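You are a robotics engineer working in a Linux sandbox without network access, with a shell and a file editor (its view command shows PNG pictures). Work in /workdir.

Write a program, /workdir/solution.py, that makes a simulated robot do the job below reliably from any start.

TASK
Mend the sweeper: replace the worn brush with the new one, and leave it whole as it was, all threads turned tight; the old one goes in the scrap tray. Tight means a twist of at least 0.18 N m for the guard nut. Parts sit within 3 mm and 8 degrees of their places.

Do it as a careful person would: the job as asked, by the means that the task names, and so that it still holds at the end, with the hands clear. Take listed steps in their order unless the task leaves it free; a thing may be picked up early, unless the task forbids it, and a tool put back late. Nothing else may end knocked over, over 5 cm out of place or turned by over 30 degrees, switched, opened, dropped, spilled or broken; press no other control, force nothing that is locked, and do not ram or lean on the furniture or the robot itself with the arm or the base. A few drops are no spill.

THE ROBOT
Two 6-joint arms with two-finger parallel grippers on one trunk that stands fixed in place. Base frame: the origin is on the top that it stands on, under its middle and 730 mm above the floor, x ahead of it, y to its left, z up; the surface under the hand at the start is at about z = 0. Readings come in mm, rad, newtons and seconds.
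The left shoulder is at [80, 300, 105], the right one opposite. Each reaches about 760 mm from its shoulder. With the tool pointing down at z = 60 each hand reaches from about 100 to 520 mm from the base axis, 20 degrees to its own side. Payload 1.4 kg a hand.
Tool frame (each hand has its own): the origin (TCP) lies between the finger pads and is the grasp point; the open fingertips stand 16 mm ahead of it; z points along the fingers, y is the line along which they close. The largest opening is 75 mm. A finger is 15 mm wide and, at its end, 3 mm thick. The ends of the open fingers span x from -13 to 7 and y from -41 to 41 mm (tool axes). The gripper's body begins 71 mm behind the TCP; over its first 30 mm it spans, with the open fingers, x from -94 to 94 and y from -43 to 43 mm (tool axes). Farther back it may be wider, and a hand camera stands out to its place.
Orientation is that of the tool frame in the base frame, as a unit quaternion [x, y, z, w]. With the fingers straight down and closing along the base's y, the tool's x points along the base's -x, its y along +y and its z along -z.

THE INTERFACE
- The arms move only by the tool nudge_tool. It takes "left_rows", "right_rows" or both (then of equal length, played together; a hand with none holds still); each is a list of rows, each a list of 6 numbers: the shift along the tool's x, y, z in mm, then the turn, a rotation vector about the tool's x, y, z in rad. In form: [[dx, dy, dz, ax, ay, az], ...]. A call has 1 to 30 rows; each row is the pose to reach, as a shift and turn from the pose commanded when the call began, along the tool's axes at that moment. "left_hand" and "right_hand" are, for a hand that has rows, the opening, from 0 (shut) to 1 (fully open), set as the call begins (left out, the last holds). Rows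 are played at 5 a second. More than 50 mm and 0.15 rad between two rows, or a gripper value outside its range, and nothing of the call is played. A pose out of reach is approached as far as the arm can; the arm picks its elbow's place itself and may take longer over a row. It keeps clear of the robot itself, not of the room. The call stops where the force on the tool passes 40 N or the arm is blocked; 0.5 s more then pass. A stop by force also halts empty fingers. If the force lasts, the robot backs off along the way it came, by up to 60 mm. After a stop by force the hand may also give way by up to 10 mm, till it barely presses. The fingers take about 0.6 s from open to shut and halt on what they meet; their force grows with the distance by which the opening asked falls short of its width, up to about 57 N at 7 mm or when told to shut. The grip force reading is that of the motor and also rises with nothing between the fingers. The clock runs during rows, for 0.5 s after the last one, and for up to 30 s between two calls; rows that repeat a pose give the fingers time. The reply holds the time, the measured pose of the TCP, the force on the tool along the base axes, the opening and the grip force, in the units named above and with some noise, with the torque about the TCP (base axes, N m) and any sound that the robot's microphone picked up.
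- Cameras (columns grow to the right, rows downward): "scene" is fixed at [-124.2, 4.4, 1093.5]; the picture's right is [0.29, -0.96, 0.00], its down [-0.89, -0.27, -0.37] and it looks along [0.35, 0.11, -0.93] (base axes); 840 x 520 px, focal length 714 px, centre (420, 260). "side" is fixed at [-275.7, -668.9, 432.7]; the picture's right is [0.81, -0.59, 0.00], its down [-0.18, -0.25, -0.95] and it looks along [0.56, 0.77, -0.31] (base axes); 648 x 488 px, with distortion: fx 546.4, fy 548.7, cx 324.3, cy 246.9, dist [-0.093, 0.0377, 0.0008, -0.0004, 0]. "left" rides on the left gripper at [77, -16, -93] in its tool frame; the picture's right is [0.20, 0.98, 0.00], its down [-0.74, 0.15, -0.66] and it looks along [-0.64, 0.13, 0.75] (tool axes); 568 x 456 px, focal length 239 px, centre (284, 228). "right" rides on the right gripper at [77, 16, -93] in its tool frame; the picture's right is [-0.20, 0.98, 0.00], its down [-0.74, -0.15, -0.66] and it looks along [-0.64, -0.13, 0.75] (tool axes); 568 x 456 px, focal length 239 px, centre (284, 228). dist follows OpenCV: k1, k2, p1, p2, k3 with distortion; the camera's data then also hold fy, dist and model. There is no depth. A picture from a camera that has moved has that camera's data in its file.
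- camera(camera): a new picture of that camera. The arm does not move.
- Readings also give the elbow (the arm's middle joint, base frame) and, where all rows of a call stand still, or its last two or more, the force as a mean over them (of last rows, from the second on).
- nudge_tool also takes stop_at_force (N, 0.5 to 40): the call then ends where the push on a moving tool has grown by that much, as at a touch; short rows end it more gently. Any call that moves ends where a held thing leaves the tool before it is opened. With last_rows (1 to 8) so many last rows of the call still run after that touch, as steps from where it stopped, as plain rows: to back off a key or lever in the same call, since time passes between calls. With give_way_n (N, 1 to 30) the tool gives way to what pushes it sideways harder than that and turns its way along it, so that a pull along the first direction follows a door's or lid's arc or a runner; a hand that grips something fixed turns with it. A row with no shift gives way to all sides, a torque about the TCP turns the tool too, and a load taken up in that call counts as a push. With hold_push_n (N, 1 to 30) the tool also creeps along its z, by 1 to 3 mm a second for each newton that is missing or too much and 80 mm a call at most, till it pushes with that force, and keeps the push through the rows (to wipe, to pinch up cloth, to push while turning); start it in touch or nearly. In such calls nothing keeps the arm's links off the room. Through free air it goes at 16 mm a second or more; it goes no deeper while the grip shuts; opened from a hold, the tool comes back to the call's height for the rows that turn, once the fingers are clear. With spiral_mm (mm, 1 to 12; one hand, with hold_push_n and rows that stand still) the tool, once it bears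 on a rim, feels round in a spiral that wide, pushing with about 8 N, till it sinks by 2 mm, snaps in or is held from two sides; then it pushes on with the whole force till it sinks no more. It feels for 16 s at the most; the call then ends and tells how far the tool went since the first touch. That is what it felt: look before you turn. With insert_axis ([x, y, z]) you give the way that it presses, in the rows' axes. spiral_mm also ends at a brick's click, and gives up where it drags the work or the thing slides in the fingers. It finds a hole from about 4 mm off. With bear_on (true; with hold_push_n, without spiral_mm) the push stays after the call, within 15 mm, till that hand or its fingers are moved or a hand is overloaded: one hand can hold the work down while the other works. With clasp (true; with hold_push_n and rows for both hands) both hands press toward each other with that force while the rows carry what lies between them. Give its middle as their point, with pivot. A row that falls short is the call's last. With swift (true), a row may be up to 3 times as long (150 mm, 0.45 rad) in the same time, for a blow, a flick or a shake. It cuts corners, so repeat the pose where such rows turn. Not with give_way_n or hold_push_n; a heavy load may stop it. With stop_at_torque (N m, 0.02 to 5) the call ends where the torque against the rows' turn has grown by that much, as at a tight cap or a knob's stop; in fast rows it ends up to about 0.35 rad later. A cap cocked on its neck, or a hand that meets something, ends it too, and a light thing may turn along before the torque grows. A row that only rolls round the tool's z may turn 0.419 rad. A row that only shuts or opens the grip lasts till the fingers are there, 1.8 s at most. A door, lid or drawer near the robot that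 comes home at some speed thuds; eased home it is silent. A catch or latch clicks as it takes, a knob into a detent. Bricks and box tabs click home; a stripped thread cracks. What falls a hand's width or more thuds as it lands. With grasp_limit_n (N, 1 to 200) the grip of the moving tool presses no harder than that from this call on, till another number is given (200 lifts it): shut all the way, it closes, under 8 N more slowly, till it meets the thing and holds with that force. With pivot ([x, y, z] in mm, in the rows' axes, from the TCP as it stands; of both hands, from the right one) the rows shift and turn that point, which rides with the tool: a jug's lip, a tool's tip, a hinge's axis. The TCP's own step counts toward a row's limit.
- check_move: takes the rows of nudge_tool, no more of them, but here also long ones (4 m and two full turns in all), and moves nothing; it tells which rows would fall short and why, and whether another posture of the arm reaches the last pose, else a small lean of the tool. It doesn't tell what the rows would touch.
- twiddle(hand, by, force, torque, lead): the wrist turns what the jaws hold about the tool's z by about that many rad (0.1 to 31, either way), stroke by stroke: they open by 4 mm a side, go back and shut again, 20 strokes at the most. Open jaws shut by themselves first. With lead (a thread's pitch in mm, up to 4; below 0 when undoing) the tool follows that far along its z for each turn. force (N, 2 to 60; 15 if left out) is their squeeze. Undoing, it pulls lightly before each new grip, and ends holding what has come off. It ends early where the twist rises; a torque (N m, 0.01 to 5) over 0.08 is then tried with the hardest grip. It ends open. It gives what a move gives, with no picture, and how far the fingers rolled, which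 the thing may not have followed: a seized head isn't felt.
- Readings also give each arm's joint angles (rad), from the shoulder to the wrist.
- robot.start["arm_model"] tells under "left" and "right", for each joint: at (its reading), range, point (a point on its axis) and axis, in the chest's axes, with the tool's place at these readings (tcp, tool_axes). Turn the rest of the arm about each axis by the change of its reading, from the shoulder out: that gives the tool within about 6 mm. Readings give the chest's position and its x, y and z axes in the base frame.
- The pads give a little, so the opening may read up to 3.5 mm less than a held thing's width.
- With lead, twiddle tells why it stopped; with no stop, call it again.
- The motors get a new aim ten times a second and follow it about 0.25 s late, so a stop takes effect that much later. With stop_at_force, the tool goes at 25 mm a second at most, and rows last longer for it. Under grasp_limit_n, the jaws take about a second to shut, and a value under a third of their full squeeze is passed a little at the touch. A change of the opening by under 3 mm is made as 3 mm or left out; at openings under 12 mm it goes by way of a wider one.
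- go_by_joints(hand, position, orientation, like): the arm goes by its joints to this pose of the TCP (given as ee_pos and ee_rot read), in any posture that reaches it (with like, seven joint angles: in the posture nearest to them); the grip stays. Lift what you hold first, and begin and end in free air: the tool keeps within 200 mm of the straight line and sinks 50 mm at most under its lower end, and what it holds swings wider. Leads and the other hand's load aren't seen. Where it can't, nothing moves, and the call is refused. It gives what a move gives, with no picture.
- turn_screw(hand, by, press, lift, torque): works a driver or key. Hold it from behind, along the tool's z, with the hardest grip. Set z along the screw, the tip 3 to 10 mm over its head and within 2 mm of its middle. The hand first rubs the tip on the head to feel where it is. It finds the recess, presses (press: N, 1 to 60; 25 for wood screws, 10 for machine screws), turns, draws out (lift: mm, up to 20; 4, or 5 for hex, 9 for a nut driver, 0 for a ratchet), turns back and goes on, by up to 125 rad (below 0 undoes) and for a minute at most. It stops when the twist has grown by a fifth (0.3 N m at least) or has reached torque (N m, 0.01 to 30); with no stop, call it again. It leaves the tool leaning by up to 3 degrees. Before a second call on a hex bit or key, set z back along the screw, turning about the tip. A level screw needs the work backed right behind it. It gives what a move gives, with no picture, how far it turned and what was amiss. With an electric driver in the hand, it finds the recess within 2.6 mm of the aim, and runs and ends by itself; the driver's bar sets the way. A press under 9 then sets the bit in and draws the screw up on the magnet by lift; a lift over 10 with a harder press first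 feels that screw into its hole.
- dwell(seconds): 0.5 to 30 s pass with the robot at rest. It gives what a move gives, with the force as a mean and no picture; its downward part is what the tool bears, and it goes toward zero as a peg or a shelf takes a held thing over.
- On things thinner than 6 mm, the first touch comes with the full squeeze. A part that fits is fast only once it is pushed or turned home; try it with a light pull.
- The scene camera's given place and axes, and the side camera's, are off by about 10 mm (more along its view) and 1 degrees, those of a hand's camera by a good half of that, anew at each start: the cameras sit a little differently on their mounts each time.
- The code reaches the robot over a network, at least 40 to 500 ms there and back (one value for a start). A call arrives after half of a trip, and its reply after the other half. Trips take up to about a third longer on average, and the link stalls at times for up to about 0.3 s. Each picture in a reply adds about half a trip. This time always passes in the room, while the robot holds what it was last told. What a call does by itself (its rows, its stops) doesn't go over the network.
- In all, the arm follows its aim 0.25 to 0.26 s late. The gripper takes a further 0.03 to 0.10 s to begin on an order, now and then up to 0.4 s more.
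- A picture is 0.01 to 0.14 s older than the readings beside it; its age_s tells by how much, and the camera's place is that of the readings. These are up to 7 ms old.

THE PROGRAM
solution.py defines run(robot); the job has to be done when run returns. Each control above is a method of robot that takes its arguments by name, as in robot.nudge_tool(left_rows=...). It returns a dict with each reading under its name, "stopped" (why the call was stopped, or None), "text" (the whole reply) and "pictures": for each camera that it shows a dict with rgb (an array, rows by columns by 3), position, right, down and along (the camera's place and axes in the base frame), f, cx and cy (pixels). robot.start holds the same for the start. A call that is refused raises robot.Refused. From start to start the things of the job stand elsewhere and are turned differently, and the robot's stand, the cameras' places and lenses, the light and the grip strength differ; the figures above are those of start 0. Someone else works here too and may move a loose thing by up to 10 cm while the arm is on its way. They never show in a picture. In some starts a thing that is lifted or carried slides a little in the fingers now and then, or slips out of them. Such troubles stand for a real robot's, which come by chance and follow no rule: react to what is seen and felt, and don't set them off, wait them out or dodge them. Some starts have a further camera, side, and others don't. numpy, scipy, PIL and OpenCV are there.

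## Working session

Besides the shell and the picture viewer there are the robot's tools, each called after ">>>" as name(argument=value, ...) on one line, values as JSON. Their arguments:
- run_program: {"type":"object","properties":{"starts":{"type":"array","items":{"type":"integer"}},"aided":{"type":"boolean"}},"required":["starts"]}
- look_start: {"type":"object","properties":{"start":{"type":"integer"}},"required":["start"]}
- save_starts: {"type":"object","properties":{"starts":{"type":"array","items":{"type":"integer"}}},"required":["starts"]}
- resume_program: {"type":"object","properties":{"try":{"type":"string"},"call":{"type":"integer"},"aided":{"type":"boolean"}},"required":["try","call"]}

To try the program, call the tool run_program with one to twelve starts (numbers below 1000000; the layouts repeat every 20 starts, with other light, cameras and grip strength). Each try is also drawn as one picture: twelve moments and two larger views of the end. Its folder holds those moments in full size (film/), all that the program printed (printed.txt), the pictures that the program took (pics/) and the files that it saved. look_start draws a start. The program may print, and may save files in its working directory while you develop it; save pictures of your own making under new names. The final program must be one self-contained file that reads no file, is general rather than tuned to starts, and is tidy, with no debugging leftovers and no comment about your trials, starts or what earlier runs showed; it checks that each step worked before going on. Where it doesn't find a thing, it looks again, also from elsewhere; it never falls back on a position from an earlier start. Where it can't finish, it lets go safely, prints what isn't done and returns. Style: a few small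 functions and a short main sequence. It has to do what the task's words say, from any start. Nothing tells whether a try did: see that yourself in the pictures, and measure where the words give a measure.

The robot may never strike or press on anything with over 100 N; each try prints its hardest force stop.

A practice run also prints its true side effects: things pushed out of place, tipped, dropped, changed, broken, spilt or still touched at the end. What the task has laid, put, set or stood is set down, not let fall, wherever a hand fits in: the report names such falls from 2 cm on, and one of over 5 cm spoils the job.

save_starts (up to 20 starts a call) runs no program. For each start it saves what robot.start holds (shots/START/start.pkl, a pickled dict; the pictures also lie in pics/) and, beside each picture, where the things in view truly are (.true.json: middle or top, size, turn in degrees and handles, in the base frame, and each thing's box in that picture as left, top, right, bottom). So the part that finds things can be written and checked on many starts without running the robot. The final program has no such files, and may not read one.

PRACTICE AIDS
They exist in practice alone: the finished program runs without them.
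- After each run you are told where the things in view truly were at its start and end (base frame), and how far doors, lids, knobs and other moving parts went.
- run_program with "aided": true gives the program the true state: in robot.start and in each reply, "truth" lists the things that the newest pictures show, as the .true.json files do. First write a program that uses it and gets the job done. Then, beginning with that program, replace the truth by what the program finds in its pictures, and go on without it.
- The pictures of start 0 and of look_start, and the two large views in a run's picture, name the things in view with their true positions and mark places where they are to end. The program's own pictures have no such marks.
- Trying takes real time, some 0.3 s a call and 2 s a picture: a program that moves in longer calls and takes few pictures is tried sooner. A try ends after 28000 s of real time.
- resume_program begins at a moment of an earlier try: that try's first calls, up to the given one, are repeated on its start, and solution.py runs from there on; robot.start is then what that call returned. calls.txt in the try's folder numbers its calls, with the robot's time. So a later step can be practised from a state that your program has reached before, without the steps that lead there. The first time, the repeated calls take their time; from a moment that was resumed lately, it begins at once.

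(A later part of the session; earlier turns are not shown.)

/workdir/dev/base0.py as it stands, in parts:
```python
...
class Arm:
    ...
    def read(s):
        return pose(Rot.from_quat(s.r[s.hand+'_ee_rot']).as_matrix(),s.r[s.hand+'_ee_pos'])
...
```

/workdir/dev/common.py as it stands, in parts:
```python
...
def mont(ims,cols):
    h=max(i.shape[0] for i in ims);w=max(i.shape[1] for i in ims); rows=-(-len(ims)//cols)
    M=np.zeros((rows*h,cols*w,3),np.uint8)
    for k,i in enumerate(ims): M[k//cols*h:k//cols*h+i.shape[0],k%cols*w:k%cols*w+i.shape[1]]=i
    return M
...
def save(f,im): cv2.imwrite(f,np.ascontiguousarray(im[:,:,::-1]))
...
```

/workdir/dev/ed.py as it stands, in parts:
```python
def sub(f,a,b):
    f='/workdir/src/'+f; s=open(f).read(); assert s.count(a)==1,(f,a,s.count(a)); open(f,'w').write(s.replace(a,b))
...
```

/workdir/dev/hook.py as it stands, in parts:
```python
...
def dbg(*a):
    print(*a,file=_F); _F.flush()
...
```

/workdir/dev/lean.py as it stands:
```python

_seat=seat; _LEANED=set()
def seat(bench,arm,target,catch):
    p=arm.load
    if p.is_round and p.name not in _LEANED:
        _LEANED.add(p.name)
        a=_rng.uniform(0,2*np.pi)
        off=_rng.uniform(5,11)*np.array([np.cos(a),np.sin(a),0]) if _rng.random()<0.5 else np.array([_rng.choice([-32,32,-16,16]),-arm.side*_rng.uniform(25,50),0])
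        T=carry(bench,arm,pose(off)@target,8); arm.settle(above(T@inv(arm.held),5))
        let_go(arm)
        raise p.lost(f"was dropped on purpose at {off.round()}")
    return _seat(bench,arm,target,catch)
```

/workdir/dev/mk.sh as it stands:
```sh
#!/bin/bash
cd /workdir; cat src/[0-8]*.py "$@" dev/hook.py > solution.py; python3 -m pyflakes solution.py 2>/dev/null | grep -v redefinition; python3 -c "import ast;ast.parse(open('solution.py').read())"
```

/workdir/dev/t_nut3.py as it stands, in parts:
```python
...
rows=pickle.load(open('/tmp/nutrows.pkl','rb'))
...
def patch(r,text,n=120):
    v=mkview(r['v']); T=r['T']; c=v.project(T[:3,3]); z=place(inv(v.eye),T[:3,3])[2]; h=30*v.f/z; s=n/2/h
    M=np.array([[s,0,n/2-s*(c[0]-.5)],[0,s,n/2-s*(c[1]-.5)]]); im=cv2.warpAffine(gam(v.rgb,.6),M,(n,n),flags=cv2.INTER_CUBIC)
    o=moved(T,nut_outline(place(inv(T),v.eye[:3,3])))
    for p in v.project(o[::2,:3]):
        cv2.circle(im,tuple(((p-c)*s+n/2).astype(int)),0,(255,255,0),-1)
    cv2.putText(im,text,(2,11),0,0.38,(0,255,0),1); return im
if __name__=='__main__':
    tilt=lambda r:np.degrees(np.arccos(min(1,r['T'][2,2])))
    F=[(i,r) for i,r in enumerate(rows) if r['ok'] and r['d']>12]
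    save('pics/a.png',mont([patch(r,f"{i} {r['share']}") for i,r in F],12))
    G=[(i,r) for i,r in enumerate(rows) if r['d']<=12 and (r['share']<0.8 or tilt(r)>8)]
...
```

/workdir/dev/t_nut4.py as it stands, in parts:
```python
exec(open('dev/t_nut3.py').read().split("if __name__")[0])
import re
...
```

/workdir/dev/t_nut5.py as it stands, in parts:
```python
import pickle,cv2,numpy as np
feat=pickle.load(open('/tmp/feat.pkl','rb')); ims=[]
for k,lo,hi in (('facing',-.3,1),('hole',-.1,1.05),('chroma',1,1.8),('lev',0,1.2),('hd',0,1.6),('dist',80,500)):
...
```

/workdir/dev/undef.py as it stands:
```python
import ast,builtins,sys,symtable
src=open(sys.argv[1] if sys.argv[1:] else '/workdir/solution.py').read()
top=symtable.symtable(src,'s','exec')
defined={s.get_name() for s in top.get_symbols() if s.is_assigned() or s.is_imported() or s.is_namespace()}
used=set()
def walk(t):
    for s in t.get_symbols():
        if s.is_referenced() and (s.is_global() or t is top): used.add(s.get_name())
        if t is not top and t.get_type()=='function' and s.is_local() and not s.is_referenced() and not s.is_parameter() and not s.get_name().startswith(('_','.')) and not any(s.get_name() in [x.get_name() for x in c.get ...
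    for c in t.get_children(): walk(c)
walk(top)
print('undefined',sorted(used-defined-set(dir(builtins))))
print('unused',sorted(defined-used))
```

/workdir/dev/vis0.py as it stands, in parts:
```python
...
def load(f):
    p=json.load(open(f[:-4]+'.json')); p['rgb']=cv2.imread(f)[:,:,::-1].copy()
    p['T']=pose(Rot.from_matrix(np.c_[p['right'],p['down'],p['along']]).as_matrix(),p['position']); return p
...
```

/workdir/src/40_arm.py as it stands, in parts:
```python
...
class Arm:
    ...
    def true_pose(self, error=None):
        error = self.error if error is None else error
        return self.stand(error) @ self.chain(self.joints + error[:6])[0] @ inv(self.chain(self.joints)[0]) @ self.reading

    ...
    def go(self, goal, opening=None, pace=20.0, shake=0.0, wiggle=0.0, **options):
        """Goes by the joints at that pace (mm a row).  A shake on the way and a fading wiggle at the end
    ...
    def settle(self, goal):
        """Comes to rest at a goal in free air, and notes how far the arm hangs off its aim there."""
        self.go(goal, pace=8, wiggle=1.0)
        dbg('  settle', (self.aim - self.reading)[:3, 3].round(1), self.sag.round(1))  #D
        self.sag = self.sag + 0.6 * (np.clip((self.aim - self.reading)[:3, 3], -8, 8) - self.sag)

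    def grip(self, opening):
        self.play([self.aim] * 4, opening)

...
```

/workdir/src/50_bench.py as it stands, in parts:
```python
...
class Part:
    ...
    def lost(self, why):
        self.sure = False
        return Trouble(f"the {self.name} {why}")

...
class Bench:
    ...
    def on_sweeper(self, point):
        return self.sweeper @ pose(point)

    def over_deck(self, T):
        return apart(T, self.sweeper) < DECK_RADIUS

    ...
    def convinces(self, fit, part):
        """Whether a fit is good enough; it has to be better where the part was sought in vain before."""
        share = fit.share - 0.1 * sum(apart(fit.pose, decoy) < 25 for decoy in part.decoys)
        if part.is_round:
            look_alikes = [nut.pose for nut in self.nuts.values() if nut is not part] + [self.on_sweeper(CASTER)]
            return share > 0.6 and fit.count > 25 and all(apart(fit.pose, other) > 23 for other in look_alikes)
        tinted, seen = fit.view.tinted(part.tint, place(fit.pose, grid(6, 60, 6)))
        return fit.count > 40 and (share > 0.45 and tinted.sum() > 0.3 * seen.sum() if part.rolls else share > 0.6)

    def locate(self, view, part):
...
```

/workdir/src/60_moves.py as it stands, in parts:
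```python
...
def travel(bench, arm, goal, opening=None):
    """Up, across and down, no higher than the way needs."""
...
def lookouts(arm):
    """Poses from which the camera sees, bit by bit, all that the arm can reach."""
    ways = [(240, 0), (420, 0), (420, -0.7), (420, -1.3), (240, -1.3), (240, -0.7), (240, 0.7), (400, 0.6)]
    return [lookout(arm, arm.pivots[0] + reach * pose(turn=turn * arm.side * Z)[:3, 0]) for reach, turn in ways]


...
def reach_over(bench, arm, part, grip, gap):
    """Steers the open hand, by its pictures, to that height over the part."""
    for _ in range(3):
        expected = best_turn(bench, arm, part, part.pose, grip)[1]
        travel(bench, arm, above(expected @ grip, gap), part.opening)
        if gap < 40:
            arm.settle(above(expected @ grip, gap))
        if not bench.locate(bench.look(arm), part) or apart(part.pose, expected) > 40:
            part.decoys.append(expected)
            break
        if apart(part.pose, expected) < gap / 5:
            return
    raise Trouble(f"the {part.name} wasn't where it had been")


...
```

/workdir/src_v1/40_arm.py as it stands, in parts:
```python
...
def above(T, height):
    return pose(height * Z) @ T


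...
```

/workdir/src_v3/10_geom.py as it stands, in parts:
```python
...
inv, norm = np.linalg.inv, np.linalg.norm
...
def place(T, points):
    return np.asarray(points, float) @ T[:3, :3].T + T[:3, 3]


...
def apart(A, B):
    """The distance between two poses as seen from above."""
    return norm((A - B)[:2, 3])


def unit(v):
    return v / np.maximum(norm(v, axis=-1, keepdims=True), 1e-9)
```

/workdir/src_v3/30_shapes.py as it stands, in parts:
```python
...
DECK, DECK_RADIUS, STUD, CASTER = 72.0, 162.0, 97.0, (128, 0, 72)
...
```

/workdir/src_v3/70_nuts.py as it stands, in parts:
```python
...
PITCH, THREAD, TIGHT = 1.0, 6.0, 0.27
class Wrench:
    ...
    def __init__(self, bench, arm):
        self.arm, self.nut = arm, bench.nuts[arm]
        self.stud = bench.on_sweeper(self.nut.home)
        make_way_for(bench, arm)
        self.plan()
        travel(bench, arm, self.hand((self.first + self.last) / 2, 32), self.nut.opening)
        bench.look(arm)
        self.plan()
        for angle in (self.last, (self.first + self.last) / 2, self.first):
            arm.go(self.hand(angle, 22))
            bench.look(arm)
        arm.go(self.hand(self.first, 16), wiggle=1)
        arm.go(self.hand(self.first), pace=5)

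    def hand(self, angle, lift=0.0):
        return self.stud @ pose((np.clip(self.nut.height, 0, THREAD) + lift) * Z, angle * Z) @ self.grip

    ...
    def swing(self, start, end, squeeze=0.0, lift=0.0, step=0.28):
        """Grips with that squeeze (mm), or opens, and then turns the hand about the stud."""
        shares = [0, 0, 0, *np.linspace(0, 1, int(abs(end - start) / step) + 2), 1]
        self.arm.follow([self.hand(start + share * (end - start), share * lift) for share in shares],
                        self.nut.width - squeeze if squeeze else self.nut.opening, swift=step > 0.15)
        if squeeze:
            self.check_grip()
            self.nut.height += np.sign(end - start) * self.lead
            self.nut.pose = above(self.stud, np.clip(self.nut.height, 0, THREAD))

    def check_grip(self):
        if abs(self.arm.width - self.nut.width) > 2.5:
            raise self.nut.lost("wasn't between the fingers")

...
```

```bash
cd /workdir; cat dev/ed.py; cp -r src src_v4; python3 - <<'E'
exec(open('dev/ed.py').read())
sub('src/50_bench.py','''        if part.is_round:
            look_alikes = [nut.pose for nut in self.nuts.values() if nut is not part] + [self.on_sweeper(CASTER)]
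            return share > 0.6 and fit.count > 25 and all(apart(fit.pose, other) > 23 for other in look_alikes)
''','''        if part.is_round:
            look_alikes = [nut.pose for nut in self.nuts.values() if nut is not part] + [self.on_sweeper(CASTER)]
            sight, *others = [T[:3, 3] - fit.view.eye[:3, 3] for T in (fit.pose, *look_alikes)]
            needed = 0.6 if self.over_deck(fit.pose) and norm(sight) < 300 else 0.78
            return share > needed and fit.count > 25 and norm(np.cross(others, unit(sight)), axis=1).min() > 15
''')
sub('src/40_arm.py','''        """Comes to rest at a goal in free air, and notes how far the arm hangs off its aim there."""
        self.go(goal, pace=8, wiggle=1.0)
''','''        self.go(goal, pace=8, wiggle=1.0)
        self.note_sag()

    def note_sag(self):
        """Notes how far the arm, at rest in free air, hangs off its aim."""
''')
sub('src/70_nuts.py','''            self.nut.pose = above(self.stud, np.clip(self.nut.height, 0, THREAD))
''','''            self.nut.pose = above(self.stud, np.clip(self.nut.height, 0, THREAD))
        else:
            self.arm.note_sag()
        dbg('  swing', squeeze, round(self.nut.height, 1), (self.arm.true_pose() - self.hand(end))[:3, 3].round(1))  #D
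''')
sub('src/70_nuts.py','''        arm.go(self.hand(self.first), pace=5)
''','''        arm.go(self.hand(self.first), pace=3, shake=0.4, wiggle=0.4)
        dbg('  descent', (arm.true_pose() - self.hand(self.first))[:3, 3].round(1))  #D
''')
sub('src/60_moves.py','(240, 0), (420, 0), (420, -0.7)','(240, 0), (350, 0), (420, -0.7)')
sub('src/60_moves.py','''        travel(bench, arm, above(expected @ grip, gap), part.opening)
        if gap < 40:
            arm.settle(above(expected @ grip, gap))
''','''        try:
            travel(bench, arm, above(expected @ grip, gap), part.opening)
        except Trouble as trouble:
            part.decoys.append(expected)
            raise part.lost(f"wasn't reached: {trouble}")
        if gap < 40:
            arm.settle(above(expected @ grip, gap))
''')
E
sed -n '/def convinces/,/^$/p' src/50_bench.py
```

```text
def sub(f,a,b):
    f='/workdir/src/'+f; s=open(f).read(); assert s.count(a)==1,(f,a,s.count(a)); open(f,'w').write(s.replace(a,b))
def block(f,a,b,new):
    f='/workdir/src/'+f; s=open(f).read(); i=s.index(a); j=s.index(b,i+1) if b else len(s); open(f,'w').write(s[:i]+new+s[j:])
    def convinces(self, fit, part):
        """Whether a fit is good enough; it has to be better where the part was sought in vain before."""
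        share = fit.share - 0.1 * sum(apart(fit.pose, decoy) < 25 for decoy in part.decoys)
        if part.is_round:
            look_alikes = [nut.pose for nut in self.nuts.values() if nut is not part] + [self.on_sweeper(CASTER)]
            return share > 0.6 and fit.count > 25 and all(apart(fit.pose, other) > 23 for other in look_alikes)
        tinted, seen = fit.view.tinted(part.tint, place(fit.pose, grid(6, 60, 6)))
        return fit.count > 40 and (share > 0.45 and tinted.sum() > 0.3 * seen.sum() if part.rolls else share > 0.6)
Traceback (most recent call last):
  File "<stdin>", line 2, in <module>
  File "<string>", line 2, in sub
FileNotFoundError: [Errno 2] No such file or directory: '/workdir/src/src/50_bench.py'
```

```bash
cd /workdir; python3 - <<'E'
exec(open('dev/ed.py').read())
sub('50_bench.py','''        if part.is_round:
            look_alikes = [nut.pose for nut in self.nuts.values() if nut is not part] + [self.on_sweeper(CASTER)]
            return share > 0.6 and fit.count > 25 and all(apart(fit.pose, other) > 23 for other in look_alikes)
''','''        if part.is_round:
            look_alikes = [nut.pose for nut in self.nuts.values() if nut is not part] + [self.on_sweeper(CASTER)]
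            sight, *others = [T[:3, 3] - fit.view.eye[:3, 3] for T in (fit.pose, *look_alikes)]
            needed = 0.6 if self.over_deck(fit.pose) and norm(sight) < 300 else 0.78
            return share > needed and fit.count > 25 and norm(np.cross(others, unit(sight)), axis=1).min() > 17
''')
sub('40_arm.py','''        """Comes to rest at a goal in free air, and notes how far the arm hangs off its aim there."""
        self.go(goal, pace=8, wiggle=1.0)
''','''        self.go(goal, pace=8, wiggle=1.0)
        self.note_sag()

    def note_sag(self):
        """Notes how far the arm, at rest in free air, hangs off its aim."""
''')
sub('70_nuts.py','''            self.nut.pose = above(self.stud, np.clip(self.nut.height, 0, THREAD))
''','''            self.nut.pose = above(self.stud, np.clip(self.nut.height, 0, THREAD))
        else:
            self.arm.note_sag()
        dbg('  swing', squeeze, round(self.nut.height, 1), (self.arm.true_pose() - self.hand(end))[:3, 3].round(1))  #D
''')
sub('70_nuts.py','''        arm.go(self.hand(self.first), pace=5)
''','''        arm.go(self.hand(self.first), pace=3, shake=0.4, wiggle=0.4)
        dbg('  descent', (arm.true_pose() - self.hand(self.first))[:3, 3].round(1))  #D
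''')
sub('60_moves.py','(240, 0), (420, 0), (420, -0.7)','(240, 0), (350, 0), (420, -0.7)')
sub('60_moves.py','''        travel(bench, arm, above(expected @ grip, gap), part.opening)
        if gap < 40:
            arm.settle(above(expected @ grip, gap))
''','''        try:
            travel(bench, arm, above(expected @ grip, gap), part.opening)
        except Trouble as trouble:
            part.decoys.append(expected)
            raise part.lost(f"wasn't reached: {trouble}")
        if gap < 40:
            arm.settle(above(expected @ grip, gap))
''')
E
cat > dev/t_nut6.py <<'E'
exec(open('dev/t_nut3.py').read().split("if __name__")[0])
feat=pickle.load(open('/tmp/feat.pkl','rb'))
for cz in (72,80,84):
  bad=[]
  for f,r in zip(feat,rows):
    eye=r['v']['eye'][:3,3]; s=r['T'][:3,3]-eye
    off=norm(np.cross(place(r['v']['S'],[128,0,cz])-eye,unit(s)))
    ok=f['share']>(0.6 if f['deck'] and f['dist']<300 else .78) and f['count']>25 and off>17
    if ok and not f['true']: bad.append((f['i'],f['share'],round(off),r['p'].round().tolist()))
  print(cz,len(bad),bad)
save('pics/a.png',mont([patch(rows[b[0]],str(b[0])) for b in bad],12))
E
python3 dev/t_nut6.py
```

```text
72 8 [(51, 0.65, 73, [-41.0, -80.0, 113.0]), (113, 0.63, 145, [-4.0, -142.0, 76.0]), (211, 0.76, 72, [-45.0, 75.0, 114.0]), (639, 0.69, 99, [-15.0, 96.0, 102.0]), (642, 0.7, 121, [-30.0, 117.0, 62.0]), (645, 0.63, 92, [-14.0, 105.0, 83.0]), (676, 0.63, 221, [-140.0, -65.0, 75.0]), (820, 0.61, 71, [32.0, -55.0, 74.0])]
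80 8 [(51, 0.65, 79, [-41.0, -80.0, 113.0]), (113, 0.63, 150, [-4.0, -142.0, 76.0]), (211, 0.76, 78, [-45.0, 75.0, 114.0]), (639, 0.69, 98, [-15.0, 96.0, 102.0]), (642, 0.7, 125, [-30.0, 117.0, 62.0]), (645, 0.63, 94, [-14.0, 105.0, 83.0]), (676, 0.63, 225, [-140.0, -65.0, 75.0]), (820, 0.61, 77, [32.0, -55.0, 74.0])]
84 8 [(51, 0.65, 82, [-41.0, -80.0, 113.0]), (113, 0.63, 152, [-4.0, -142.0, 76.0]), (211, 0.76, 82, [-45.0, 75.0, 114.0]), (639, 0.69, 98, [-15.0, 96.0, 102.0]), (642, 0.7, 127, [-30.0, 117.0, 62.0]), (645, 0.63, 95, [-14.0, 105.0, 83.0]), (676, 0.63, 227, [-140.0, -65.0, 75.0]), (820, 0.61, 80, [32.0, -55.0, 74.0])]
```

View /workdir/pics/a.png

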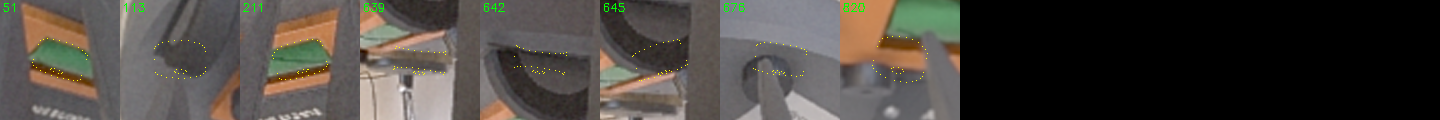

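```bash
cd /workdir; dev/mk.sh dev/drops.py dev/lean.py; python3 dev/undef.py
```

```text
unused local colours at
undefined ['_rng', 'patch_start', 'restore']
unused []
```

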